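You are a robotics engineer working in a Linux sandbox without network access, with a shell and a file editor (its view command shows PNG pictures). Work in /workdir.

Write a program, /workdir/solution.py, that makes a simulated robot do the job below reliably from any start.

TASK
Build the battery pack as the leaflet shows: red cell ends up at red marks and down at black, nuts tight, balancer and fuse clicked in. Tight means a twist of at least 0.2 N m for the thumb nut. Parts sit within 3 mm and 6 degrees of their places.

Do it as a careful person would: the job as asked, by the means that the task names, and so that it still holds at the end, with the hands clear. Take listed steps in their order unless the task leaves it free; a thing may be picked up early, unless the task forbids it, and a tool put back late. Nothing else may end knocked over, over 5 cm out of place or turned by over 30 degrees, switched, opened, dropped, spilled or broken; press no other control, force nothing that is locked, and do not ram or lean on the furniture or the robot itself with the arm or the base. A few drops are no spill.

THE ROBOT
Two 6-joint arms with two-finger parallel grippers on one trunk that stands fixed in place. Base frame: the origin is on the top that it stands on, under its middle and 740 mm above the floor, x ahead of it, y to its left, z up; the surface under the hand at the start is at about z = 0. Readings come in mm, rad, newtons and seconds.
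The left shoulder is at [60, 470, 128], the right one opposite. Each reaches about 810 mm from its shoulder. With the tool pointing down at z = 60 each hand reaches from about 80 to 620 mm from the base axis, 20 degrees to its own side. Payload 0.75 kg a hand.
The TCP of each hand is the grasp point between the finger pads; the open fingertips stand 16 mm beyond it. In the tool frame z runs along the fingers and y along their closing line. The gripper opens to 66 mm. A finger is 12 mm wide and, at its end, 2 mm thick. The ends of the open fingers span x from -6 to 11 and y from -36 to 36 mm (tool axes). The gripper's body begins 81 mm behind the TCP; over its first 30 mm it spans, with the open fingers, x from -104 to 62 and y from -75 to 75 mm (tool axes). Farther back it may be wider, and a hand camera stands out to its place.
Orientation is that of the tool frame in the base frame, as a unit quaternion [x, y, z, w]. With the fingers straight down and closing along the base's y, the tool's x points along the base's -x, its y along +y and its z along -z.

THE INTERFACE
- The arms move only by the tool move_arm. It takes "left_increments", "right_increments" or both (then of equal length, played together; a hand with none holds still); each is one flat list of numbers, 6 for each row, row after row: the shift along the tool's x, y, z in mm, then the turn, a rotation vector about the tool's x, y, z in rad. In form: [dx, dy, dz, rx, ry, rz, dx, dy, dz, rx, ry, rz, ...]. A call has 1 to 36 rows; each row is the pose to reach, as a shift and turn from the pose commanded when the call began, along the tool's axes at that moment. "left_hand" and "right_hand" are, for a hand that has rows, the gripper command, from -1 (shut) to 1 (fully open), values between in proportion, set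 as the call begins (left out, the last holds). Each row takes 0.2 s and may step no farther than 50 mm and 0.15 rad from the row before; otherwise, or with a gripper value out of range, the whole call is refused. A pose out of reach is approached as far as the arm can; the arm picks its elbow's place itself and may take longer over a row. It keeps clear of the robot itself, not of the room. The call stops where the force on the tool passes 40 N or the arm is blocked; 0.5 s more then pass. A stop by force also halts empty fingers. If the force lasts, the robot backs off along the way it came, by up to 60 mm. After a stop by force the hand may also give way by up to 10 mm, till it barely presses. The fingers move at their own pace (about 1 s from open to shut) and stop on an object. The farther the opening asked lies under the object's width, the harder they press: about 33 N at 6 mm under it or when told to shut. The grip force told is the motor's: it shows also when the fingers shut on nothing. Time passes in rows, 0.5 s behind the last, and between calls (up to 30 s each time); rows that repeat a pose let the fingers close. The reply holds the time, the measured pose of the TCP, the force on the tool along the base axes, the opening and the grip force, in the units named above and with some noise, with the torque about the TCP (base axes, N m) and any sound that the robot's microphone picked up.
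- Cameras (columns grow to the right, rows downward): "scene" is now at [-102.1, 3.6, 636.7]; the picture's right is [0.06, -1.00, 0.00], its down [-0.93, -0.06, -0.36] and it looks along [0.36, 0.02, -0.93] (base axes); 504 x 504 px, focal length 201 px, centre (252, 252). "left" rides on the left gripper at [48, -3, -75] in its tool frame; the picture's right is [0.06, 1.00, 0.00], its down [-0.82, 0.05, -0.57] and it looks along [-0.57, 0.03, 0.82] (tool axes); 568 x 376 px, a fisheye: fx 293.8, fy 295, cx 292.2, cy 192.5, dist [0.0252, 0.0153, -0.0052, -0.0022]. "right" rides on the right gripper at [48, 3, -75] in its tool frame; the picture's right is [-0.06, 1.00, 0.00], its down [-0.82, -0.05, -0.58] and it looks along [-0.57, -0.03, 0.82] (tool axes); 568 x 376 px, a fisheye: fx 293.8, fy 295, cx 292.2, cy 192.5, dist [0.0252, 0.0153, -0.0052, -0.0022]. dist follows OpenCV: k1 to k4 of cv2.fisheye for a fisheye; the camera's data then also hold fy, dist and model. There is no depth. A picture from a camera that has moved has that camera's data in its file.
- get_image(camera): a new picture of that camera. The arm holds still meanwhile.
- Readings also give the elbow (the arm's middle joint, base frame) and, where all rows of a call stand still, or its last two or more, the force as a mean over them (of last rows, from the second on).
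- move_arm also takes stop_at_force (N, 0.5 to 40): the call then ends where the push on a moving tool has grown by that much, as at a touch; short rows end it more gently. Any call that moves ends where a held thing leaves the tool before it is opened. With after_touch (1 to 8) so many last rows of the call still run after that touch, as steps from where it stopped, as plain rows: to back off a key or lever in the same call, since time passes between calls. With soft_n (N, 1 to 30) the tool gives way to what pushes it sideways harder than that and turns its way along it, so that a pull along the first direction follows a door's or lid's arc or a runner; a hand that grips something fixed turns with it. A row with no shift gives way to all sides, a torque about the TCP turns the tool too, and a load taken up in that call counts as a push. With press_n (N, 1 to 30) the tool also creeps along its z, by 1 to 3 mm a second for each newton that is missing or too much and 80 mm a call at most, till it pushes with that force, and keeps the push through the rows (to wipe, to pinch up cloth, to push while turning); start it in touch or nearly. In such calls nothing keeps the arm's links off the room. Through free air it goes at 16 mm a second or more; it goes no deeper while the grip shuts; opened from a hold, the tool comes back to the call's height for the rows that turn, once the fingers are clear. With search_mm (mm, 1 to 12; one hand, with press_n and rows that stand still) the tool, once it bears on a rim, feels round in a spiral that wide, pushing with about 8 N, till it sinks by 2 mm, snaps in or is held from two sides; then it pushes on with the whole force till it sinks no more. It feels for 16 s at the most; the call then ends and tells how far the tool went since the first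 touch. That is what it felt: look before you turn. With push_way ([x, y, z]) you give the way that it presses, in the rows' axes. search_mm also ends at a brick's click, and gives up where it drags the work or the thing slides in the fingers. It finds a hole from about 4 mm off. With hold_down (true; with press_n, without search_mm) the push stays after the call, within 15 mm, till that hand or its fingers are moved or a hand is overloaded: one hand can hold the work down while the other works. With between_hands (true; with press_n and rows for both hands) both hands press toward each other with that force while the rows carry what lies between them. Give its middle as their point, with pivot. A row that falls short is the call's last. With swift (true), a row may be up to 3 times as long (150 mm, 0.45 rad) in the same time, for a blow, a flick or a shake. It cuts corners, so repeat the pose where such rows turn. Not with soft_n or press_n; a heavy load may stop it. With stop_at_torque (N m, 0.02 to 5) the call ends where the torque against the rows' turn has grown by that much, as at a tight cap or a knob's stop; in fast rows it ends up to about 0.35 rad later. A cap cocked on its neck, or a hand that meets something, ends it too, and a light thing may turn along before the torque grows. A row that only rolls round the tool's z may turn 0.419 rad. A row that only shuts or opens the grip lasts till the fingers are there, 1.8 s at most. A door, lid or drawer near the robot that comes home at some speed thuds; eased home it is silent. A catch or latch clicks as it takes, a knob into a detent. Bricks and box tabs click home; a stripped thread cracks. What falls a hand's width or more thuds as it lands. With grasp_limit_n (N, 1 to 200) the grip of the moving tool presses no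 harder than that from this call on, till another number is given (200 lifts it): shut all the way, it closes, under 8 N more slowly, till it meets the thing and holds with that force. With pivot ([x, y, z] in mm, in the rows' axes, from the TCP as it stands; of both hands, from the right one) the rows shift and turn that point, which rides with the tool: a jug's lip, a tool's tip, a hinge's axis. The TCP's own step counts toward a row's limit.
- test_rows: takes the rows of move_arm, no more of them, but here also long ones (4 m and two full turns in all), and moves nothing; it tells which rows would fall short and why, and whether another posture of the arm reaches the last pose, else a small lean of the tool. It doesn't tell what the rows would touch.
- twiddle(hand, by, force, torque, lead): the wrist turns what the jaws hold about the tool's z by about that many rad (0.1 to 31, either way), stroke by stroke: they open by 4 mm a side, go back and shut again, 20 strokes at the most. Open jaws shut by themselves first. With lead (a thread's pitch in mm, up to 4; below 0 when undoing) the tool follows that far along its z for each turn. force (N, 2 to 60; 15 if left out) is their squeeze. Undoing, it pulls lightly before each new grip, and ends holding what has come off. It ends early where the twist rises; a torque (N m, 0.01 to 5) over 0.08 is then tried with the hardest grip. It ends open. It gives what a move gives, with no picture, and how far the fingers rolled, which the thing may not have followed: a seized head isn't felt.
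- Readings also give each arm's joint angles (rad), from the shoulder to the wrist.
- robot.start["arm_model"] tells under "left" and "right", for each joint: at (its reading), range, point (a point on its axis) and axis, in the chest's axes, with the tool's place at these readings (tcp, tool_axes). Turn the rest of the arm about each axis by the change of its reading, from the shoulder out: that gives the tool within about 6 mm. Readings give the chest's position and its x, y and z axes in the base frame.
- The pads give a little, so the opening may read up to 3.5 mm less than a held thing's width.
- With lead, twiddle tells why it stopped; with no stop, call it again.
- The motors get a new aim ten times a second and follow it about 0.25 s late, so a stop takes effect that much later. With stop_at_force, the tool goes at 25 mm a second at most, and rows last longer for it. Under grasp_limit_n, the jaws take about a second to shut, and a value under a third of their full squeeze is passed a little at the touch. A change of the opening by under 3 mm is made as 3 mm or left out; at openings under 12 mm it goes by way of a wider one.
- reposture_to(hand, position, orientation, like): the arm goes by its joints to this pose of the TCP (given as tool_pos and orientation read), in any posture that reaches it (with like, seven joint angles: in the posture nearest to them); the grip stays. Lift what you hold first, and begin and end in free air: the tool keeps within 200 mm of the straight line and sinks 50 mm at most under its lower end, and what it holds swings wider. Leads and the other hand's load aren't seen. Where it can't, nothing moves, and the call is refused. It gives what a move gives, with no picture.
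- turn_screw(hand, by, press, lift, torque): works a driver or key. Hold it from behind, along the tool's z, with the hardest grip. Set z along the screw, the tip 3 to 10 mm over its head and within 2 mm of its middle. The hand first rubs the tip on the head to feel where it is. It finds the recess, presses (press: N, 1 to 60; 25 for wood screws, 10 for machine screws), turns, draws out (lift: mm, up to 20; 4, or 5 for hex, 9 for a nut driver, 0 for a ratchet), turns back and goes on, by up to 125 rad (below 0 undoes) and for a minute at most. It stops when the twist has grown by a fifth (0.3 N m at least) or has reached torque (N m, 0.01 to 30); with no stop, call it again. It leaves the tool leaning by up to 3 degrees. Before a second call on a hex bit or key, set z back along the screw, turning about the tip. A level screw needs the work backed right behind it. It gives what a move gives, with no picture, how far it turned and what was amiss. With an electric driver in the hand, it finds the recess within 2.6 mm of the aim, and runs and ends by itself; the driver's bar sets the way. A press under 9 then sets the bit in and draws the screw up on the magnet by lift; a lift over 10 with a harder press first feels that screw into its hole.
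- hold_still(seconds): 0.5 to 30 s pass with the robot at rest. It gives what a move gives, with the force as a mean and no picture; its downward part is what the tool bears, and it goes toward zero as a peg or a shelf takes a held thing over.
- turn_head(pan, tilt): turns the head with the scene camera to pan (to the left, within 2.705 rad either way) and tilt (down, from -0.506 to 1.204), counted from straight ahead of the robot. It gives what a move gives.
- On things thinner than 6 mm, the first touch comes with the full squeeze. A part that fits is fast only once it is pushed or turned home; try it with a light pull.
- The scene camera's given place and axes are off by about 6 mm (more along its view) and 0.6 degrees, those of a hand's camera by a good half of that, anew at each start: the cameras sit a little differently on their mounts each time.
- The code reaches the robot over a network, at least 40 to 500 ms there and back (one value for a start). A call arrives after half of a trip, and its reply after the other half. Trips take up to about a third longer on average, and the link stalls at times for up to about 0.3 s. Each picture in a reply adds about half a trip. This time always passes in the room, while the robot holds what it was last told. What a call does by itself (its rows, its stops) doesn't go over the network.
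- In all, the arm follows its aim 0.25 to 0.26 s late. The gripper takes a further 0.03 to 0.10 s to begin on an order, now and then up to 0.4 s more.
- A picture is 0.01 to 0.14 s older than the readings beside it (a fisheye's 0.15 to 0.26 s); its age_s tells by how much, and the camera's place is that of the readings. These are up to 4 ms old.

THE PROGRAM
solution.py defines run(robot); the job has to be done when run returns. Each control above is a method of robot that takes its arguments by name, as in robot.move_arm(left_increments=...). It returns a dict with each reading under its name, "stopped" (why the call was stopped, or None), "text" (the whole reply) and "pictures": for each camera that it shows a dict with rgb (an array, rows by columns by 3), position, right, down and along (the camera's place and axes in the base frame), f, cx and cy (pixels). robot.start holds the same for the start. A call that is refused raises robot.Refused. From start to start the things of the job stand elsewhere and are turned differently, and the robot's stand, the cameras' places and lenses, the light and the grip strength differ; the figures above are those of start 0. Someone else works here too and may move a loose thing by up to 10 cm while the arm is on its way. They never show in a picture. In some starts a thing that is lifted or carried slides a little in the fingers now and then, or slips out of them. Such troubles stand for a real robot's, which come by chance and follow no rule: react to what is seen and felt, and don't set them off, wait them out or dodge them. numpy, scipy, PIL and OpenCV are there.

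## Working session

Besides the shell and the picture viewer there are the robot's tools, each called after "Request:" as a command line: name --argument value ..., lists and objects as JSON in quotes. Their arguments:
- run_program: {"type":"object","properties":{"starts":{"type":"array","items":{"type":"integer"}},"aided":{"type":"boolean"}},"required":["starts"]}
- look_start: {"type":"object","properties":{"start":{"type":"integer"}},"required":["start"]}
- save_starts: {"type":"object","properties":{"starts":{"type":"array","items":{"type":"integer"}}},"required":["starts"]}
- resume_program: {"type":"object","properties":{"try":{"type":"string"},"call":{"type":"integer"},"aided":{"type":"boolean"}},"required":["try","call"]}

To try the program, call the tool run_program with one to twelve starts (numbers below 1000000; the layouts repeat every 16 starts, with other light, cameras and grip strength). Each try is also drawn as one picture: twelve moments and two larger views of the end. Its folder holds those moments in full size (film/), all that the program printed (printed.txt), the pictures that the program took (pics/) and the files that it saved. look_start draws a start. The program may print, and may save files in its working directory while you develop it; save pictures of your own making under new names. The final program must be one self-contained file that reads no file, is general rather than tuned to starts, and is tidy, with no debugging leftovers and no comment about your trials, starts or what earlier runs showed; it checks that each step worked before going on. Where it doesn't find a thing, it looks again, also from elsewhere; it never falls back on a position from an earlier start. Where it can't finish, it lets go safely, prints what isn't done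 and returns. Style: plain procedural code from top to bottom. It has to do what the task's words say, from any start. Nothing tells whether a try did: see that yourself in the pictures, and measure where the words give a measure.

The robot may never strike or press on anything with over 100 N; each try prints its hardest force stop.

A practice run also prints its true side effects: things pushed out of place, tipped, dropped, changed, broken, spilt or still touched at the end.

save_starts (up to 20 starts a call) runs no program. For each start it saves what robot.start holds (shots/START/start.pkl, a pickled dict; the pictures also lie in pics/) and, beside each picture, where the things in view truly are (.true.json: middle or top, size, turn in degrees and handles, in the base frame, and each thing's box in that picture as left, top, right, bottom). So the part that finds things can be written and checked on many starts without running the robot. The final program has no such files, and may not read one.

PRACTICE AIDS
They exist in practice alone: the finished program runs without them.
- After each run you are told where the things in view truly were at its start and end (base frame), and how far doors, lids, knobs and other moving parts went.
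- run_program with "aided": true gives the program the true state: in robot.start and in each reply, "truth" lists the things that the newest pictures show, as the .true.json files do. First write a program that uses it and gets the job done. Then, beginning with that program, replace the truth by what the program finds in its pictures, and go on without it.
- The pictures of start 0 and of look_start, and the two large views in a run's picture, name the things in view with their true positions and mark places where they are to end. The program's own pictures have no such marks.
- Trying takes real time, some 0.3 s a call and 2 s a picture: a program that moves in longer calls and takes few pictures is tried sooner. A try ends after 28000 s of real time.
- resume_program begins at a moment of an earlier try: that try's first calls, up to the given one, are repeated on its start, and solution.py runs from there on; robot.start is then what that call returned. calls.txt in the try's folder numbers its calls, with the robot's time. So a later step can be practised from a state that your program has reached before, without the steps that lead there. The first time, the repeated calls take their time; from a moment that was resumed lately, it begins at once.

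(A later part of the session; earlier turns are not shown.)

```bash
cd /workdir; cat src/f_job.py
```

```text
# ---------------------------------------------------------------- getting about

def travel(hand, goal, **options):
    """Goes up, across and down to a pose."""
    load = load_of(hand)
    start, above = (overhead(T, load) for T in (place(hand), goal))
    end = joints_for(hand, above, posture(hand, above))
    path = line(hand, S.joints[hand], start)
    path += path[-1:] + swing(hand, path[-1], end)
    path += path[-1:] + line(hand, end, goal)
    play(hand, path, **options)


def aside(hand):
    return np.array([230, 380 * np.sign(S.arm[hand].points[0, 1]), 200])


def park(hand):
    """Takes a hand out of the middle."""
    if place(hand)[1, 3] / aside(hand)[1] < 0.79 or place(hand)[2, 3] < CLEAR_HEIGHT:
        travel(hand, downward(aside(hand), 0))


def view_from_above(point, height=300, yaw=0.0, slant=0.0):
    """Takes a picture with the nearer hand from over a point, or from as near to that as it reaches.
    A slant draws the camera back, so that other things glare."""
    hand = min(HANDS, key=lambda hand: np.linalg.norm(point - S.arm[hand].points[0]) + 200 * bool(load_of(hand)))
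    T = downward((0, 0, 0), yaw, slant - 17 * DEG)
    eye = apply(flat(*point[:2], height, yaw), ((point[2] - height) * np.tan(slant), 0, 0))
    T = shifted(T, eye - apply(T, S.pose[hand + " camera"][:3, 3]))
    while stretch(hand, T) > 570 or np.hypot(*T[:2, 3]) < 170:
        T = shifted(T, 10 * unit((200, S.arm[hand].points[0, 1], T[2, 3]) - T[:3, 3]))
    if np.linalg.norm((place(other(hand)) - T)[:2, 3]) < 300:
        park(other(hand))
    travel(hand, overhead(T, load_of(hand)), **({} if load_of(hand) else opening(hand, 66)))
    return take_view(hand)


# ---------------------------------------------------------------- finding things

TABLE_SPOTS = grid(flat(160, 0, 0), 216, 480, 12)
LARGE, SLANTS = ("base", "parts tray", "cell tray"), (25 * DEG, 0.0)


def rests_of(name, near=0.0):
    """The poses in which a thing stands the way it was laid out, within an eighth of a turn of a yaw."""
    if name == "leaflet":
        return [flat(0, 0, 0, yaw * DEG) @ pose(turn=(0, -60 * DEG, 0)) for yaw in range(-18, 19, 6)]
    return [flat(0, 0, 0, near + yaw * DEG) for yaw in range(-45, 46, 9)]


def see_cells(view):
    """Tells for each cell in the tray which end is up."""
    for cell, hole in zip(CELLS, TRAY_HOLES):
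        ways, scores = (flat(*hole, 5), flat(*hole, 75) @ OVER), []
        for T in ways:
            put(cell, T, "cell tray", 0)
            points, colours = patch(view, cell, known())
            scores.append(likeness(view, apply(relative(view["camera"], cell), points)[None], colours)[0])
        put(cell, ways[np.argmax(scores)], "cell tray", doubt(1, 0.3, 1, 1))
    for cell in CELLS:
        see(view, cell)


def view_of(name):
    """A picture from above in which a large thing is seen."""
    for attempt in range(2):
        if attempt or name not in known():
            seek(name)
        view = view_from_above(place(name)[:3, 3], 320, wrap(yaw_of(place(name)), np.pi))
        if see(view, name, least=0.6):
            return view
    raise Setback(f"the {name} can't be made out", name)


def calibrate(hand):
    """Finds the camera's true place on its hand, by the best fit of the fingers against two backgrounds."""
    views = [take_view(hand)]
    travel(hand, downward(aside(hand), 0.3 * (S.setbacks % 3)))
    views.append(take_view(hand))
    match = max((fit_fingers(hand, view) for view in views * 3), key=lambda match: match.share)
    if match.share < 0.84 - 0.02 * S.setbacks:
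        raise Setback(f"the {hand} fingers can't be made out")
    take_in(hand + " camera", hand, match)


def survey():
    """Finds all things: the large ones from the head, then the small ones from over their trays."""
    for cell, hole in zip(CELLS, TRAY_HOLES):
        put(cell, flat(*hole, 5), "cell tray", doubt(1, 0.3, 1, 1))
    view = make_view("scene", S.robot.start["pictures"]["scene"])
    for name in ("bar", "parts tray", "base", "cell tray", "frame"):
        find(view, name, rests_of(name), TABLE_SPOTS)
    find(view, "leaflet", rests_of("leaflet"), grid(flat(380, 0, 0), 100, 260, 15))
    for name, at in HOLDERS.items():
        put(name, flat(*at, 10), "parts tray", doubt(2, 0.5, 1, 1))
    view = view_of("parts tray")
    for name in ("base", "bar", "balancer", "fuse"):
        see(view, name)
    for name in LINKS + NUTS:
        T = place("parts tray")
        if not find(view, name, rests_of(name, yaw_of(T))[2::3], grid(T @ pose((0, 0, 8)), 66, 102, 6), "parts tray"):
            seek(name)
            view = view_of("parts tray")
    view = view_of("cell tray")
    for name in ("base", "frame"):
        see(view, name)
    see_cells(view)
    for name in THINGS:
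        if name not in known() + ["leaflet"]:
            seek(name)
    view_of("base")


def falls_of(name, attitude):
    """The poses in which a part rests on a level top in an attitude, with its middle over the origin."""
    corners = apply(attitude, corners_of(form_of(name)["boxes"]))
    rest = shifted(attitude, -np.r_[(corners.min(0) + corners.max(0))[:2] / 2, corners[:, 2].min()])
    yaws = range(0, 360, 15) if attitude is SIDE else [0] if kind_of(name) in ("cell", "nut") else range(0, 180, 9)
    return [flat(0, 0, 0, yaw * DEG) @ rest for yaw in yaws]


def find_on_tops(view, name, attitudes, near, radius):
    """Looks round a point for a part that rests on any level top."""
    spots, best = grid(flat(*near[:2], 0), radius, radius, 6), 0
    put(name, NOWHERE, None, 0)
    for carrier, top in ((None, 0), ("parts tray", 8), ("base", 8.5), ("cell tray", 24), ("frame", 10), ("bar", 10)):
        there = spots[covers(carrier, spots)] + (place(carrier)[2, 3] + top) * UP if carrier else spots
        for attitude in attitudes:
            best = find(view, name, falls_of(name, attitude), there, carrier, beat=best) or best
    return name in known()


def lookouts(last):
    """Points to look down at: where a thing was last, and from there on all over the table."""
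    points = [point for point in grid(flat(240, 0, 0), 180, 450, 180) if np.linalg.norm(point) > 150]
    return sorted(points + [last[:3, 3] * (1, 1, 0)], key=lambda point: np.linalg.norm((point - last[:3, 3])[:2]))


def look_down_at(point, height, slant=0.0):
    """A picture from above, with the large things in it sighted, or found anew if they have been moved."""
    view = view_from_above(point, height, slant=slant)
    for name in LARGE:
        if name in known() and np.linalg.norm((middle_of(name) - point)[:2]) < 220 and not see(view, name):
            find(view, name, rests_of(name, yaw_of(place(name))), grid(place(name), 108, 108, 12), least=0.7)
    return view


def is_at(name, carrier, T):
    """Looks whether a part has a pose on a carrier."""
    point = (place(carrier) @ T)[:3, 3]
    view = look_down_at(point, point[2] + 220)
    put(name, T, carrier, doubt(3, 0.5, 2, 5))
    if not see(view, name, least=0.45 if name in NUTS else 0.55) or np.linalg.norm((S.pose[name] - T)[:3, 3]) > 8:
        put(name, NOWHERE, None, 0)
    return name in known()


def seek_large(name, last):
    """Looks for a large thing from the head, and then from over the table."""
    rests = rests_of(name, yaw_of(last))
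    for hand in HANDS:
        park(hand)
    if find(take_view("scene"), name, rests, TABLE_SPOTS):
        return True
    rests += rests_of(name, yaw_of(last) + np.pi / 2)
    return any(find(look_down_at(point, 340), name, rests, TABLE_SPOTS, least=0.75) for point in lookouts(last))


def seek_small(name, last):
    """Looks for a small part from over the table. One that has been in the fingers may have fallen over.
    What is found counts only if a closer picture shows it too."""
    upset = name in S.touched or S.setbacks > 3
    attitudes = [np.eye(4), OVER, SIDE] if upset else [np.eye(4) if last[2, 2] > 0 else OVER]
    for point, slant in itertools.product(lookouts(last), SLANTS):
        if find_on_tops(look_down_at(point, 290, slant), name, attitudes, point, 126):
            spot = middle_of(name)
            if any(find_on_tops(look_down_at(spot, spot[2] + 200, closer), name, attitudes, spot, 18) for closer in SLANTS):
                return True
    return False


def seek(name):
    """Looks for a thing that isn't where it was thought to be, and first where it has lately been."""
    last, haunts = place(name if name in known() else "parts tray"), S.haunts[name]
    near = [(carrier, T) for carrier, T in haunts.items()
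            if name not in known() or np.linalg.norm((place(carrier) @ T - last)[:2, 3]) < 80]
    S.haunts[name] = {}
    if not (any(is_at(name, *haunt) for haunt in near) or (seek_large if name in LARGE + LONG_PARTS else seek_small)(name, last)):
        S.haunts[name] = haunts
        raise Setback(f"the {name} isn't found", name)
    if name in LONG_PARTS:
        loosen(name, doubt(0, 5, 2, 0))


# ---------------------------------------------------------------- taking and handing over

def see_pack(view):
    return any([sight(view, "base")] + [see(view, part) for part in LONG_PARTS if part in S.built])


def look_at(hand, name):
    """Sights a thing and what it stands on. After setbacks, a poorer sight of it will do."""
    view = take_view(hand)
    if S.carrier[name] == "base":
        see_pack(view)
    elif S.carrier[name]:
        sight(view, S.carrier[name])
    return sight(view, name, least=(0.38 if name in NUTS else 0.5) - 0.03 * S.setbacks)


def slackness(name, side, turn):
    """The covariance of a held thing that may have slid between the pads, or turned about them."""
    A = np.eye(6)
    A[:3, 3:] = np.cross(np.eye(3), S.pose[name][:3, 3] - PAD).T
    return A @ np.diag(np.array([side, 0.1 * side, side, 0.15 * turn * DEG, turn * DEG, 0.15 * turn * DEG]) ** 2) @ A.T


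def settle_in_fingers(name, side, turn):
    """Allows for the usual play in a grip; a flat module hardly turns till it is pushed."""
    loosen(name, slackness(name, side, turn * (0.1 if name in HOLDERS and name not in S.pushed else 1)))


def find_in_fingers(view, name, least):
    """Looks for a held part far down in the fingers, or swung about them. Tells whether it fits there that well."""
    held, cov = S.pose[name], S.cov
    down, options = -UP @ place(S.carrier[name])[:3, :3] * (1, 0, 1), [(0, held)]
    for turn, slide in itertools.product((0, 12, -12, 26, -26, 42, -42, 60, -60, 80, -80, 100, -100), (0, 7, 14)):
        S.pose[name], S.cov = pose(PAD, (0, turn * DEG, 0)) @ pose(slide * down - PAD) @ held, cov.copy()
        loosen(name, slackness(name, 3, 6))
        match = fit(view, name)
        if match and match.share > least:
            S.pose[name] = S.pose[name] @ pose(match.step[:3], match.step[3:])
            options.append((proof(view, name, least), S.pose[name]))
    (best, S.pose[name]), S.cov = max(options, key=lambda option: option[0]), cov
    if best:
        loosen(name, slackness(name, 3, 6))
    return best > 0


def see_held(view, name, side, turn):
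    """Sights a held part, which may have given way by so many mm and degrees, or by more.
    The fuse shows few and faint edges, which fit many poses, so it is searched for only if it is missing."""
    settle_in_fingers(name, side, turn)
    if see(view, name, least=0.55):
        return True
    settle_in_fingers(name, 2, 4)
    match = fit(view, name)
    share = match.share if match else 0
    found = share < (0.3 if name == "fuse" else 0.55) and find_in_fingers(view, name, max(0.5, share + 0.15))
    return see(view, name, search=not found, least=0.25)


def free_spots():
    spots = TABLE_SPOTS[(np.linalg.norm(TABLE_SPOTS, axis=1) > 130) & (TABLE_SPOTS[:, 0] > 20)]
    for name in known():
        if S.carrier[name] not in HANDS:
            spots = spots[~covers(name, spots, 35)]
    return spots


def set_down(hand):
    """Lays what a hand holds on its nearest face, on free table near where the hand last took something."""
    name, taken = load_of(hand), S.taken[hand]
    x, _, z = S.pose[name][:3, 2 if abs(S.pose[name][1, 2]) < 0.7 else 1]
    T = downward((0, 0, 0), yaw_of(taken) + np.pi, wrap(np.arctan2(x, z), np.pi if name in LONG_PARTS else np.pi / 2))
    lowest = min(span(name, T @ S.pose[name])[0], apply(T, corners_of(hand_boxes(S.gap[hand])))[:, 2].min())
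    poses = [shifted(T, spot + (1 - lowest) * UP) for spot in free_spots()]
    T = min(poses, key=lambda T: np.linalg.norm((T - taken)[:2, 3]) + 10 * max(0, stretch(hand, shifted(T, CLEAR_HEIGHT * UP)) - 580))
    travel(hand, shifted(T, 12 * UP))
    go(hand, T, pace=4, touching=True)
    carry(name, None)
    set_grip(hand, S.gap[hand] + 14)
    go(hand, shifted(place(hand), 45 * UP), pace=12)


def check_hold(view, name, side=2, turn=4):
    """Sights a part that is being carried. One that isn't seen is set down, to be taken anew,
    and so is a nut that has shifted, since it can only be turned about the hand's own axis."""
    held = S.pose[name]
    seen = see_held(view, name, side, turn)
    step = apart(pose(PAD), S.pose[name] @ inverse(held) @ pose(PAD))
    if not seen or np.linalg.norm(step[:3]) > 6 or np.linalg.norm(step[3:]) > 10 * DEG:
        if not seen or name in NUTS:
            set_down(S.carrier[name])
        raise Setback(f"the {name} has shifted in the fingers", name)


def shut_on(hand, name, grip):
    """Shuts the fingers; they draw the thing to their middle."""
    gap = S.gap[hand]
    set_grip(hand, 0)
    if S.gap[hand] > 1:
        S.touched.add(name)
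    if not grip.width - 4.5 < S.gap[hand] < grip.width + 2:
        set_grip(hand, gap)
        raise Setback(f"the fingers missed the {name}", name)
    T = relative(hand, name)
    nearest = min((inverse(turn @ grip.hand) for turn in alike_turns(name)), key=lambda M: np.linalg.norm(apart(M, T)[3:]))
    step = apart(pose(PAD), T @ inverse(nearest) @ pose(PAD)) * (1, 0, 1, 0, 1, 0)
    put(name, moved(pose(PAD), step) @ pose(-PAD) @ nearest, hand, doubt(0.4, 0.4, 0.4, 0.4))
    settle_in_fingers(name, 1, 2)


def take_up(name, way):
    hand, grip = way.hand, way.grip
    hold = inverse(place(name)) @ way.part @ grip.hand
    depth = span(name, place(name))[1] - apply(way.part @ grip.hand, TIP)[2] + 6
    S.haunts[name][S.carrier[name]] = S.pose[name]
    park(other(hand))
    heights = [depth + 130] * (name in LONG_PARTS) + [depth + 40, depth]
    travel(hand, shifted(place(name) @ hold, heights[0] * UP), **opening(hand, way.gap))
    for height in heights[1:] + [depth]:
        if not look_at(hand, name):
            raise Setback(f"the {name} isn't where it was", name)
        go(hand, shifted(place(name) @ hold, height * UP), pace=15)
    reach(hand, place(name) @ hold)
    S.haunts[name] = {} if name in LINKS + NUTS else {S.carrier[name]: S.pose[name]}
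    shut_on(hand, name, grip)
    S.taken[hand] = place(hand)
    go(hand, shifted(place(hand), 25 * UP), pace=8)
    go(hand, overhead(place(hand), name))
< truncated lines 325-369 >
...e": (10, 0.6)}


def aim(hand, name, seat, lift):
    """The hand's pose that has the held part so far over its seat."""
    return shifted(place("base") @ seat, lift * UP) @ inverse(S.pose[name])


def offsets(name, seat, T=None):
    """Where the lower corners of a part (at a pose) are, from where they belong."""
    corners = corners_of(form_of(name)["boxes"][:1])
    corners = corners[apply(seat, corners)[:, 2] < apply(seat, corners)[:, 2].mean()]
    return apply(inverse(place("base")) @ (place(name) if T is None else T), corners) - apply(seat, corners)


def line_up(hand, name, seat, lift, within):
    """Sets the joints so that the shoulder alone can lower the part to a height over its seat; the others
    then stay where friction holds them. Returns the joint angles for that height."""
    wanted = joints_for(hand, aim(hand, name, seat, lift), S.joints[hand])
    shoulder = np.eye(6)[1]
    raised = wanted + shoulder * 6 / forward(hand, wanted)[1][2, 1]
    for attempt in range(12):
        play(hand, [raised])
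        lowered = np.where(shoulder, wanted, S.joints[hand])
        miss = np.linalg.norm(offsets(name, seat, true_pose(hand, lowered) @ S.pose[name])[:, :2], axis=1).max()
        if miss < within * (1 + 0.1 * attempt):
            break
    return lowered


def lower(hand, name, seat):
    """Lines a part up and lowers it, stage by stage, into its seat or till it stays behind."""
    entry, within = ENTRY[kind_of(name)]
    height = entry - 1
    lowered = line_up(hand, name, seat, height, within)
    for trust in (0, 1, 1):
        if offsets(name, seat)[:, 2].mean() > height + 3.5 * trust:
            retrust(hand, trust)
            play(hand, list(np.linspace(S.joints[hand], lowered, 4)[1:]), touching=True)
    while height > -2 and offsets(name, seat)[:, 2].mean() < height + 6:
        height = max(height - 10, -2)
        go(hand, aim(hand, name, seat, height), pace=4, touching=True)


def push_home(hand, name, seat):
    """Feels a module into its slot and, once it is in, pushes it on, ever harder, till it snaps home."""
    S.pushed.add(name)
    if "snap" not in S.heard and (feel_down(hand, 16) or offsets(name, seat)[:, 2].mean() < 6):
        for force in (23, 30):
            if "snap" not in S.heard:
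                feel_down(hand, force)


def look_ahead(hand, name, seat, *give):
    """Sights the pack and the part that is on its way there in one picture. Tells whether the pack is seen."""
    view = take_view(hand)
    seen = see_pack(view)
    check_hold(view, name, *give)
    if strain(hand, aim(hand, name, seat, 0)) == np.inf:
        raise Setback(f"the {hand} hand doesn't reach with the {name}")
    return seen


def bring_over(hand, name, seat):
    """Brings a held part to just over its seat. A long part comes by way of a pose from which it doesn't hide
    the pack, and a cell by way of one over the other cells."""
    entry = ENTRY[kind_of(name)][0]
    outward = unit(np.cross(UP, place("base")[:3, 3] - S.arm[hand].points[0])) * np.sign(S.arm[hand].points[0, 1])
    park(other(hand))
    travel(hand, shifted(aim(hand, name, seat, 95 if name in CELLS else entry + 30), 45 * outward * (name in LONG_PARTS)))
    if name in CELLS or name in LONG_PARTS:
        look_ahead(hand, name, seat)
        go(hand, aim(hand, name, seat, entry + 25), pace=15)
    if not look_ahead(hand, name, seat):
        raise Setback("the pack isn't where it was", "base")
    go(hand, aim(hand, name, seat, entry + 6), pace=10)
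    look_ahead(hand, name, seat, 0.3, 0.5)


def insert(hand, name, seat):
    """Puts a held part in its seat, and goes on holding it."""
    for _ in range(4):
        price, goal = best_turn(hand, name, place("base") @ seat, inverse(S.pose[name]), S.gap[hand] + 6,
                                turn_price=len(alike_turns(name)) == 2)
        if price == np.inf:
            break
        seat = inverse(place("base")) @ goal
        bring_over(hand, name, seat)
        S.heard, S.haunts[name]["base"] = "", seat
        lower(hand, name, seat)
        if name in HOLDERS:
            push_home(hand, name, seat)
        view = take_view(hand)
        see_pack(view)
        see_held(view, name, 1, 3)
        off = offsets(name, seat)
        sits = off[:, 2].max() < 5 and np.linalg.norm(off.mean(0)[:2]) < (1.6 if name in NUTS else 3.3)
        if "snap" in S.heard if name in HOLDERS else sits:
            return seat
        go(hand, shifted(place(hand), (ENTRY[kind_of(name)][0] + 8 - off[:, 2].min()) * UP), pace=8)
    raise Setback(f"the {name} doesn't go in")


def let_go(hand, name, seat):
    """Opens the fingers, draws them off and looks whether the part has stayed; a module's snap has told that."""
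    put(name, seat, "base", doubt(0.5, 1, 0.5, 0.3) if name in LONG_PARTS else doubt(0.8, 1.2, 1.5, 1.5))
    set_grip(hand, S.gap[hand] + 10)
    go(hand, shifted(place(hand), 45 * UP), pace=12)
    if name not in HOLDERS and not (look_at(hand, name) and is_seated(name, seat)):
        raise Setback(f"the {name} isn't seen in its place", name)


def is_seated(name, seat):
    steps = [apart(seat @ turn, relative("base", name)) for turn in alike_turns(name)]
    step = min(steps, key=lambda step: np.linalg.norm(step[3:]))
    return np.linalg.norm(step[:3]) < 3.5 and np.linalg.norm(step[3:]) < 9 * DEG


def relay_seat(name):
    """A place to stand a part where both hands reach it: on the bar if that is on, or else on the table."""
    grip = grips_of(name)[0]
    on_bar = [apply(place("base"), (ROW, y, ON_BAR)) for y in range(-60, 61, 20) if "bar" in S.built]
    for spot in sorted([*on_bar, *free_spots()], key=lambda spot: abs(spot[1]) - 2 * spot[2])[:150]:
        T = flat(*spot, np.pi / 2)
        if all(best_turn(hand, name, T, grip.hand, grip.width + 16)[0] < 4 for hand in HANDS):
            return inverse(place("base")) @ T
    return None


def bring(name, seat):
    """Puts a part in its seat. Returns the hand, which still holds it, and the seat as the part is turned."""
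    relay = None if name in HOLDERS or plan(name, seat) else relay_seat(name)
    if relay is not None:
        hand = fetch(name, relay)
        let_go(hand, name, insert(hand, name, relay))
    hand = fetch(name, seat)
    return hand, insert(hand, name, seat)


def build_in(name, seat):
    if not is_seated(name, seat):
        hand, seat = bring(name, seat)
        let_go(hand, name, seat)
    S.built[name] = seat


# ---------------------------------------------------------------- the nuts

PITCH, STROKE, TIGHT = 1.0, 2.8, 0.2
ON_STUD, ON_BAR = 115, 109


def clockwise(hand):
    """The way that the wrist's joint goes to do up a screw."""
    return np.sign(S.arm[hand].axes[5] @ S.arm[hand].tool[:3, 2])


def nut_grip(nut, yaw, lift=0.0):
    return downward(apply(place(nut), (0, 0, NUT_WAIST + PAD[2] + lift)), yaw)


def set_height(nut, height):
    put(nut, flat(*S.pose[nut][:2, 3], np.clip(height, ON_BAR, ON_STUD)), "base", doubt(0.3, 0.5, 0.2, 0.1))


def seen_height(view, nut):
    """How high a nut stands on its stud, by where the picture shows its dark bore."""
    heights = np.arange(ON_BAR - 3, ON_STUD + 3, 0.25)
    rings = [circle_points(*S.pose[nut][:2, 3], radius, 12.3)[:, :3] + heights[:, None, None] * UP for radius in (4.6, 2.2)]
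    outer, inner = (np.log(pick_up(view["image"], to_pixels(view, apply(relative(view["camera"], "base"), ring))) + 5)
                    for ring in rings)
    contrast = outer.mean((1, 2)) - inner.mean((1, 2))
    if contrast.max() < 0.35:
        raise Setback(f"the {nut} isn't on its stud", nut)
    return heights[contrast.argmax()]


def sight_pack(hand):
    view = take_view(hand)
    if not see_pack(view):
        raise Setback("the pack isn't where it was", "base")
    return view


def go_to_nut(nut):
    """Brings the nearer hand, open, round a nut on its stud, and returns that hand."""
    hand = min(HANDS, key=lambda hand: stretch(hand, nut_grip(nut, 0)))
    yaw = bearing(hand, place(nut)[:3, 3])
    park(other(hand))
    travel(hand, nut_grip(nut, yaw, 45), **opening(hand, 42))
    sight_pack(hand)
    go(hand, nut_grip(nut, yaw, 15), pace=10)
    height = seen_height(sight_pack(hand), nut)
    set_height(nut, np.clip(S.pose[nut][2, 3], height - 2.5, height + 2.5))
    reach(hand, nut_grip(nut, yaw))
    return hand


def leave_nut(hand):
    set_grip(hand, 42)
    go(hand, shifted(place(hand), 45 * UP), pace=12)


def room_to_turn(hand):
    return STROKE - clockwise(hand) * S.aim[hand][5]


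def grip_nut(hand, nut, room):
    """Opens the hand, rolls it back if it has less room to turn than that, and grips the nut anew.
    The wrist takes up its friction first, so that whatever twist then grows is the nut's."""
    set_grip(hand, 42)
    if room_to_turn(hand) < room:
        roll(hand, -clockwise(hand) * STROKE)
    reach(hand, nut_grip(nut, yaw_of(place(hand)) + np.pi), within=2.5)
    roll(hand, S.aim[hand][5] + 0.04 * clockwise(hand))
    S.friction[hand].append(S.reply[hand + "_wrist_torque"][2])
    set_grip(hand, 0)


def holds_nut(hand):
    return 22.5 < S.gap[hand] < 28


def turn_nut(hand, nut, angle, pace, twist):
    """Turns the gripped nut by an angle, or as far as the wrist goes. Tells whether the twist grew so far."""
    before, stopped = S.joints[hand][5], None
    if holds_nut(hand):
        stopped = roll(hand, S.aim[hand][5] + clockwise(hand) * min(angle, room_to_turn(hand)), pace, stop_at_torque=twist)
    if not holds_nut(hand):
        leave_nut(hand)
        raise Setback(f"the fingers are off the {nut}")
    set_height(nut, S.pose[nut][2, 3] - abs(S.joints[hand][5] - before) / (2 * np.pi) * PITCH)
    return bool(stopped)


def screw_on(nut, seat):
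    """Starts a nut on its stud, under a light push, and runs it down to just over the bar."""
    off = (relative("base", nut) - seat)[:3, 3]
    if S.carrier[nut] not in HANDS and np.linalg.norm(off) < 12:
        put(nut, shifted(seat, min(off[2], 0) * UP), "base", 0)
        hand = go_to_nut(nut)
    else:
        hand, seat = bring(nut, seat)
        go(hand, aim(hand, nut, seat, -6), pace=4, touching=True)
        put(nut, seat, "base", 0)
        turn_nut(hand, nut, 2 * np.pi, 0.3, 0.45)
    for _ in range(12):
        to_go = max(0.1, (S.pose[nut][2, 3] - ON_BAR - 0.4) / PITCH * 2 * np.pi)
        grip_nut(hand, nut, to_go)
        stopped = turn_nut(hand, nut, to_go, 0.4, 0.15)
        if S.pose[nut][2, 3] < ON_BAR + (3 if stopped else 0.5):
            S.built[nut] = S.pose[nut]
            return leave_nut(hand)
    leave_nut(hand)
    raise Setback(f"the {nut} doesn't run down")


def turn_till_tight(hand, nut):
    """Turns a nut on in short steps till the twist has stopped the wrist twice, or has long been felt.
    A stop goes by the twist's growth in one step, so a step after any strain begins from a new grip."""
    strained, stops, bites = True, 0, 0
    for _ in range(60):
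        if strained or room_to_turn(hand) < 0.35:
            grip_nut(hand, nut, 2.0)
            gripped_at = place(hand)[:2, 3]
        stopped = turn_nut(hand, nut, 0.35, 0.07, TIGHT)
        bit = S.reply[hand + "_wrist_torque"][2] - np.mean(S.friction[hand]) > TIGHT
        strained = stopped or bit or np.linalg.norm(place(hand)[:2, 3] - gripped_at) > 2.5
        stops, bites = stops + stopped, bites + bit
        if stops == 2 or bites == 8:
            return True
    return False


def tighten(nut):
    """Does a nut up till it is tight, and then a little more."""
    put(nut, S.built[nut], "base", 0)
    hand = go_to_nut(nut)
    tight = turn_till_tight(hand, nut)
    for _ in range(4 * tight):
        grip_nut(hand, nut, 2.0)
        if not holds_nut(hand) or roll(hand, S.aim[hand][5] + 0.35 * clockwise(hand), 0.07, stop_at_torque=1.7 * TIGHT):
            break
    leave_nut(hand)
    if not tight:
        raise Setback(f"the {nut} doesn't come tight")


# ---------------------------------------------------------------- the job

STEPS = ([("cell", flat(ROW, y, 15)) for y in HOLES[::2]] + [("cell", flat(ROW, y, 85) @ OVER) for y in HOLES[1::2]]
         + [("frame", flat(ROW, 0, 72))] + [("link", flat(ROW, y, 85)) for y in PEGS] + [("bar", flat(ROW, 0, 99))]
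         + [("nut", flat(ROW, y, ON_STUD)) for y in STUDS] + [("tight nuts", None)]
         + [("balancer", flat(SOCKET_ROW, 55, 14)), ("fuse", flat(SOCKET_ROW, -55, 14))])


def next_part(kind, seat):
    """Of the loose parts of a kind, the nearest one that stands the right way up, if any does."""
    loose = [name for name in THINGS if kind_of(name) == kind and name not in S.built]
    return min(loose, key=lambda name: np.linalg.norm(middle_of(name) - middle_of("base")) - 1000 * place(name)[2, 2] * seat[2, 2])


def free_hands():
    """Opens fingers that have shut on what they don't carry."""
    for hand in HANDS:
        if not load_of(hand) and S.gap[hand] > 5 and S.reply[hand + "_grasp_force"] > 5:
            set_grip(hand, S.gap[hand] + 14)


def persist(action, *arguments):
    """Does something; after a setback, looks for what was lost and goes at it again.
    Repeated setbacks may come from wrongly judged joints, so those are then judged anew."""
    lost = None
    for S.setbacks in range(8):
        try:
            free_hands()
            for hand in HANDS if S.setbacks in (2, 5) else ():
                forget_offsets(hand)
            if lost and S.carrier[lost] not in HANDS:
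                seek(lost)
            return action(*arguments)
        except (Setback, S.robot.Refused) as setback:
            print(f"Setback: {setback}")
            why, lost = str(setback), getattr(setback, "lost", None)
    raise Setback(why)


def do_step(kind, seat):
    if kind == "tight nuts":
        for nut in NUTS:
            persist(tighten, nut)
    else:
        persist(screw_on if kind == "nut" else build_in, next_part(kind, seat), seat)


def clear_hands():
    """Sets down whatever is still held, and takes both hands away."""
    for hand in HANDS:
        if load_of(hand):
            set_down(hand)
        park(hand)


def inspect():
    """Looks the pack over from above, and returns the parts on top that aren't in their places."""
    view = view_of("base")
    return [name for name in ("bar", "balancer", "fuse") if not (sight(view, name, least=0.4) and is_seated(name, S.built[name]))]


def run(robot):
    begin(robot)
    steps = list(STEPS)
    try:
        for hand in HANDS:
            persist(calibrate, hand)
        persist(survey)
        while steps:
            do_step(*steps[0])
            steps.pop(0)
        amiss = persist(inspect)
        print("Not seen in place: " + ", ".join(amiss) if amiss else "The pack is built.")
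    except Setback as setback:
        print(f"Stopped: {setback}. Not done: " + (", ".join(kind for kind, _ in steps) or "the last look"))
    try:
        persist(clear_hands)
    except Setback as setback:
        print(f"The hands aren't clear: {setback}")
```

```bash
cd /workdir; sed -n 320,372p src/f_job.py; cat src/e_plan.py
```

```text
    S.haunts[name] = {} if name in LINKS + NUTS else {S.carrier[name]: S.pose[name]}
    shut_on(hand, name, grip)
    S.taken[hand] = place(hand)
    go(hand, shifted(place(hand), 25 * UP), pace=8)
    go(hand, overhead(place(hand), name))
    check_hold(take_view(hand), name, 0.5, 1)


def hand_over(name, way):
    giver, taker = other(way.hand), way.hand
    _, offer, take = meeting(giver, name, grip_on(name), way.grip)
    hold = inverse(offer @ S.pose[name]) @ take
    travel(giver, offer)
    check_hold(take_view(giver), name)
    travel(taker, place(name) @ hold @ pose((0, 0, -70)), **opening(taker, 60))
    try:
        for back in (30, 0, 0):
            if not see(take_view(taker), name, least=0.4) and back:
                raise Setback(f"the {name} isn't seen in the other hand")
            go(taker, place(name) @ hold @ pose((0, 0, -back)), pace=10)
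        shut_on(taker, name, way.grip)
        set_grip(giver, 50)
    finally:
        empty = other(S.carrier[name])
        go(empty, place(empty) @ pose((0, 0, -70)), pace=15)
        park(empty)


def fetch(name, seat):
    """Gets a part into a hand that can put it in its seat, and returns that hand."""
    for _ in range(4):
        ways = plan(name, seat)
        if not ways:
            if S.carrier[name] in HANDS:
                set_down(S.carrier[name])
            raise Setback(f"no grip gets the {name} to its place", name)
        if S.carrier[name] not in HANDS:
            take_up(name, ways[0])
        elif len(ways) == 1:
            return ways[0].hand
        else:
            hand_over(name, ways[1])
    raise Setback(f"the {name} doesn't come to hand")


# ---------------------------------------------------------------- placing

# For each kind: the height over its seat at which it first meets the pack, and how well it is lined up before.
ENTRY = {"cell": (18, 1.2), "frame": (43.5, 0.7), "link": (10, 0.6), "bar": (16.5, 0.7), "nut": (1.5, 0.6),
         "balancer": (10, 0.6), "fuse": (10, 0.6)}


def aim(hand, name, seat, lift):


# ---------------------------------------------------------------- choosing hands and grips

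PAD = np.array([2.2, 0, 11])
CLEAR_HEIGHT, LONGEST_STRETCH, NUT_WAIST = 130, 596, 8.5
LEANS, ACROSS = (0, 12, -12, 24, -24, 36, -36, 48, -48), 90 * DEG


def pinch(width, height, yaw=ACROSS, side=np.eye(4), offset=0.0, leans=LEANS, price=0.0):
    """A place to pinch a part: how wide it is there, and the pose of the pads' middle on it."""
    return SimpleNamespace(width=width, leans=leans, price=price,
                           pads=flat(0, 0, height) @ side @ downward((0, 0, 0), yaw) @ pose((offset, 0, 0)))


def spare(width, height, side, yaw=0.0, out=0.0):
    """A pinch for a part that has fallen over, or that passes between the hands."""
    return pinch(width, height, yaw, side @ pose(out * UP), leans=(0, 24, -24), price=5)


PINCHES = {
    "cell": [pinch(21, 48), pinch(21, 22, side=OVER), pinch(21, 57, price=3), pinch(21, 13, side=OVER, price=3),
             spare(21, 18, SIDE), spare(21, 52, SIDE)],
    "frame": [pinch(32.3, 6.8)],
    "bar": [pinch(32.2, 6.8)],
    "link": [pinch(16, 8.5), pinch(23.6, 9.3, yaw=0, price=2), spare(43.5, 1.3, OVER), spare(16, 4, OVER, ACROSS),
             spare(43.5, 1.3, SIDE), spare(23.6, 9, SIDE), spare(13.7, 7.1, SIDE, ACROSS)],
    "nut": [pinch(25.8, NUT_WAIST, offset=PAD[0], leans=(0,)), spare(25.8, 7, OVER), spare(25.8, 9, SIDE)],
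    "balancer": [pinch(14, 31), pinch(44, 31, yaw=0), pinch(14, 31, offset=9, price=2), pinch(14, 31, offset=-9, price=2),
                 spare(44, 19, OVER), spare(14, 19, OVER, ACROSS), spare(44, 19, SIDE, out=1)],
    "fuse": [pinch(12, 23), pinch(29, 23, yaw=0), spare(29, 18, OVER), spare(12, 18, OVER, ACROSS),
             spare(29, 18, SIDE, out=1.5)],
}


def other(hand):
    return HANDS[1 - HANDS.index(hand)]


def alike_turns(name):
    """The turns about its own z that leave a part looking the same."""
    count = 24 if kind_of(name) in ("cell", "nut") else 2
    return [flat(0, 0, 0, 2 * np.pi * i / count) for i in range(count)]


def grips_of(name):
    """All ways to hold a part, the plainest first."""
    grips = []
    for p in PINCHES[kind_of(name)]:
        for lean in np.array(p.leans) * DEG:
            shallower = max(0, 5.3 * (np.cos(lean) - 1) + 5 * abs(np.sin(lean)))
            grips.append(SimpleNamespace(width=p.width, price=p.price + abs(lean) / (12 * DEG),
                                         hand=p.pads @ pose((0, 0, -shallower), (0, lean, 0)) @ pose(-PAD)))
    return sorted(grips, key=lambda grip: grip.price)


def clearance(T, gap, but):
    """The room between a hand at this pose and the table and all things but one."""
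    boxes = hand_boxes(gap)
    corners = apply(T, corners_of(boxes))
    room = corners[:, 2].min() - np.clip(span(but, place(but))[0], -3, 0)
    for name in known():
        form, at = form_of(name), place(name)
        if name != but and room_between(form["boxes"], apply(inverse(at), T[None, :3, 3])) < 200:
            margin = 25 * (name == "leaflet")
            room = min(room, room_between(boxes, apply(inverse(T) @ at, form["edges"][::4, :3])) - margin,
                       room_between(form["boxes"], apply(inverse(at), corners)) - margin)
    return room


def span(name, T):
    """The lowest and the highest z of a thing at a pose."""
    z = apply(T, corners_of(form_of(name)["boxes"]))[:, 2]
    return z.min(), z.max()


def overhead(T, name, part=None):
    """A pose of the hand raised till it, and a part that rides with it, clear all that stands on the table."""
    lowest = apply(T, corners_of(hand_boxes(30)))[:, 2].min()
    if name:
        lowest = min(lowest, span(name, T @ S.pose[name] if part is None else part)[0])
    return shifted(T, max(0, CLEAR_HEIGHT - lowest) * UP)


def shoulder_room(hand, T):
    """How far a hand at this pose stays from the core of its own shoulder."""
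    core = apply(inverse(T), S.arm[hand].points[0] * (1, 1, 0) + np.outer(range(20, 101, 10), UP))
    boxes = hand_boxes(30)[:, None]
    return np.linalg.norm(np.clip(core, boxes[:, :, 0], boxes[:, :, 1]) - core, axis=2).min()


def strain(hand, T):
    """How awkward a pose is for the arm; infinite if it is out of reach."""
    if stretch(hand, T) > LONGEST_STRETCH:
        return np.inf
    joints = posture(hand, T)
    if (joints < S.arm[hand].limits[0] + 0.1).any() or (joints > S.arm[hand].limits[1] - 0.1).any():
        return np.inf
    return (max(0, stretch(hand, T) - 560) / 15 + 0.5 * abs(joints[3]) + 10 * max(0, 0.35 - abs(joints[4]))
            + 0.15 * joints[5] ** 2 + 0.5 * max(0, 104 - shoulder_room(hand, T)))


def best_turn(hand, name, part, hold, gap, turn_price=0.0):
    """Of the alike turns of a part at a pose, the one that suits a hand which holds it so, and its price."""
    options = []
    for turn in alike_turns(name):
        T = part @ turn @ hold
        if T[2, 2] < -0.6 and stretch(hand, overhead(T, name, part)) < LONGEST_STRETCH:
            turned = np.linalg.norm(turn_of(inverse(place(name)) @ part @ turn))
            options.append((strain(hand, T) + turn_price * turned, part @ turn))
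    best = (np.inf, None)
    for price, turned in sorted(options, key=lambda option: option[0]):
        if price < best[0] and clearance(turned @ hold, gap, name) > 0.3:
            price += 0.3 * max(0, 5 - clearance(shifted(turned @ hold, 5 * UP), gap, name))
            best = min(best, (price, turned), key=lambda option: option[0])
    return best


def best_approach(hand, name, grip):
    """The price of coming at a lying part for a grip, its turn, and how wide the fingers can be open for that."""
    for spare_room in (16, 10, 6):
        price, part = best_turn(hand, name, place(name), grip.hand, grip.width + spare_room)
        if price < np.inf:
            break
    return price + (16 - spare_room) / 2, part, grip.width + spare_room


def grip_on(name):
    """How a part is held now."""
    return SimpleNamespace(width=S.gap[S.carrier[name]], hand=inverse(S.pose[name]))


def meeting(giver, name, held, grip):
    """Where a hand that holds a part in one grip can offer it to the other hand for another:
    the price, and the poses of both hands."""
    taker, best = other(giver), (np.inf, None, None)
    across = unit((S.arm[taker].points[0] - S.arm[giver].points[0]))
    giving, taking = hand_boxes(held.width), hand_boxes(grip.width + 16)
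    for turn in alike_turns(name)[::max(1, len(alike_turns(name)) // 4)]:
        G = inverse(held.hand) @ turn @ grip.hand
        if min(room_between(giving, apply(G, corners_of(taking))), room_between(taking, apply(inverse(G), corners_of(giving)))) < 3:
            continue
        level = pose(turn=Rotation.align_vectors([across], [unit(UP - G[:3, 2])])[0].as_rotvec())
        for roll in np.arange(12) * np.pi / 6:
            T = pose(turn=roll * across) @ level
            T = shifted(T, (210, 0, 240) - apply(T, G[:3, 3] / 2))
            price = strain(giver, T) + strain(taker, T @ G) + 3 * (T[2, 2] + (T @ G)[2, 2])
            best = min(best, (price, T, T @ G), key=lambda option: option[0])
    return best


def cheapest(options):
    return [option[1:] for option in sorted(options, key=lambda option: option[0]) if option[0] < np.inf]


def plan(name, seat):
    """The hands and grips that hold a part in turn, from where it is to its seat; none if it can't be done."""
    holder, goal = S.carrier[name], place("base") @ seat
    picks, places, direct = [], [], [(np.inf, None)]
    if holder in HANDS:
        held = SimpleNamespace(hand=holder, grip=grip_on(name))
        picks.append((0, held))
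        if best_turn(holder, name, goal, held.grip.hand, held.grip.width + 6)[0] < np.inf:
            return [held]
    for grip in grips_of(name):
        for hand in HANDS if grip.price <= min(price for price, _ in direct) else ():
            way = SimpleNamespace(hand=hand, grip=grip)
            places.append((grip.price + best_turn(hand, name, goal, grip.hand, grip.width + 6)[0], way))
            if holder not in HANDS:
                price, way.part, way.gap = best_approach(hand, name, grip)
                picks.append((grip.price + price, way))
                direct.append((price + places[-1][0], way))
    pairs = cheapest([(a + b, first, last) for a, first in picks for b, last in places])

    def can_pass(giver, taker):
        return giver.hand != taker.hand and meeting(giver.hand, name, giver.grip, taker.grip)[0] < np.inf

    detours = ((first, way, last) for first, last in pairs[:12] for _, way in places)
    for ways in itertools.chain(cheapest(direct), pairs, detours):
        if all(map(can_pass, ways, ways[1:])):
            return ways
    return None
```

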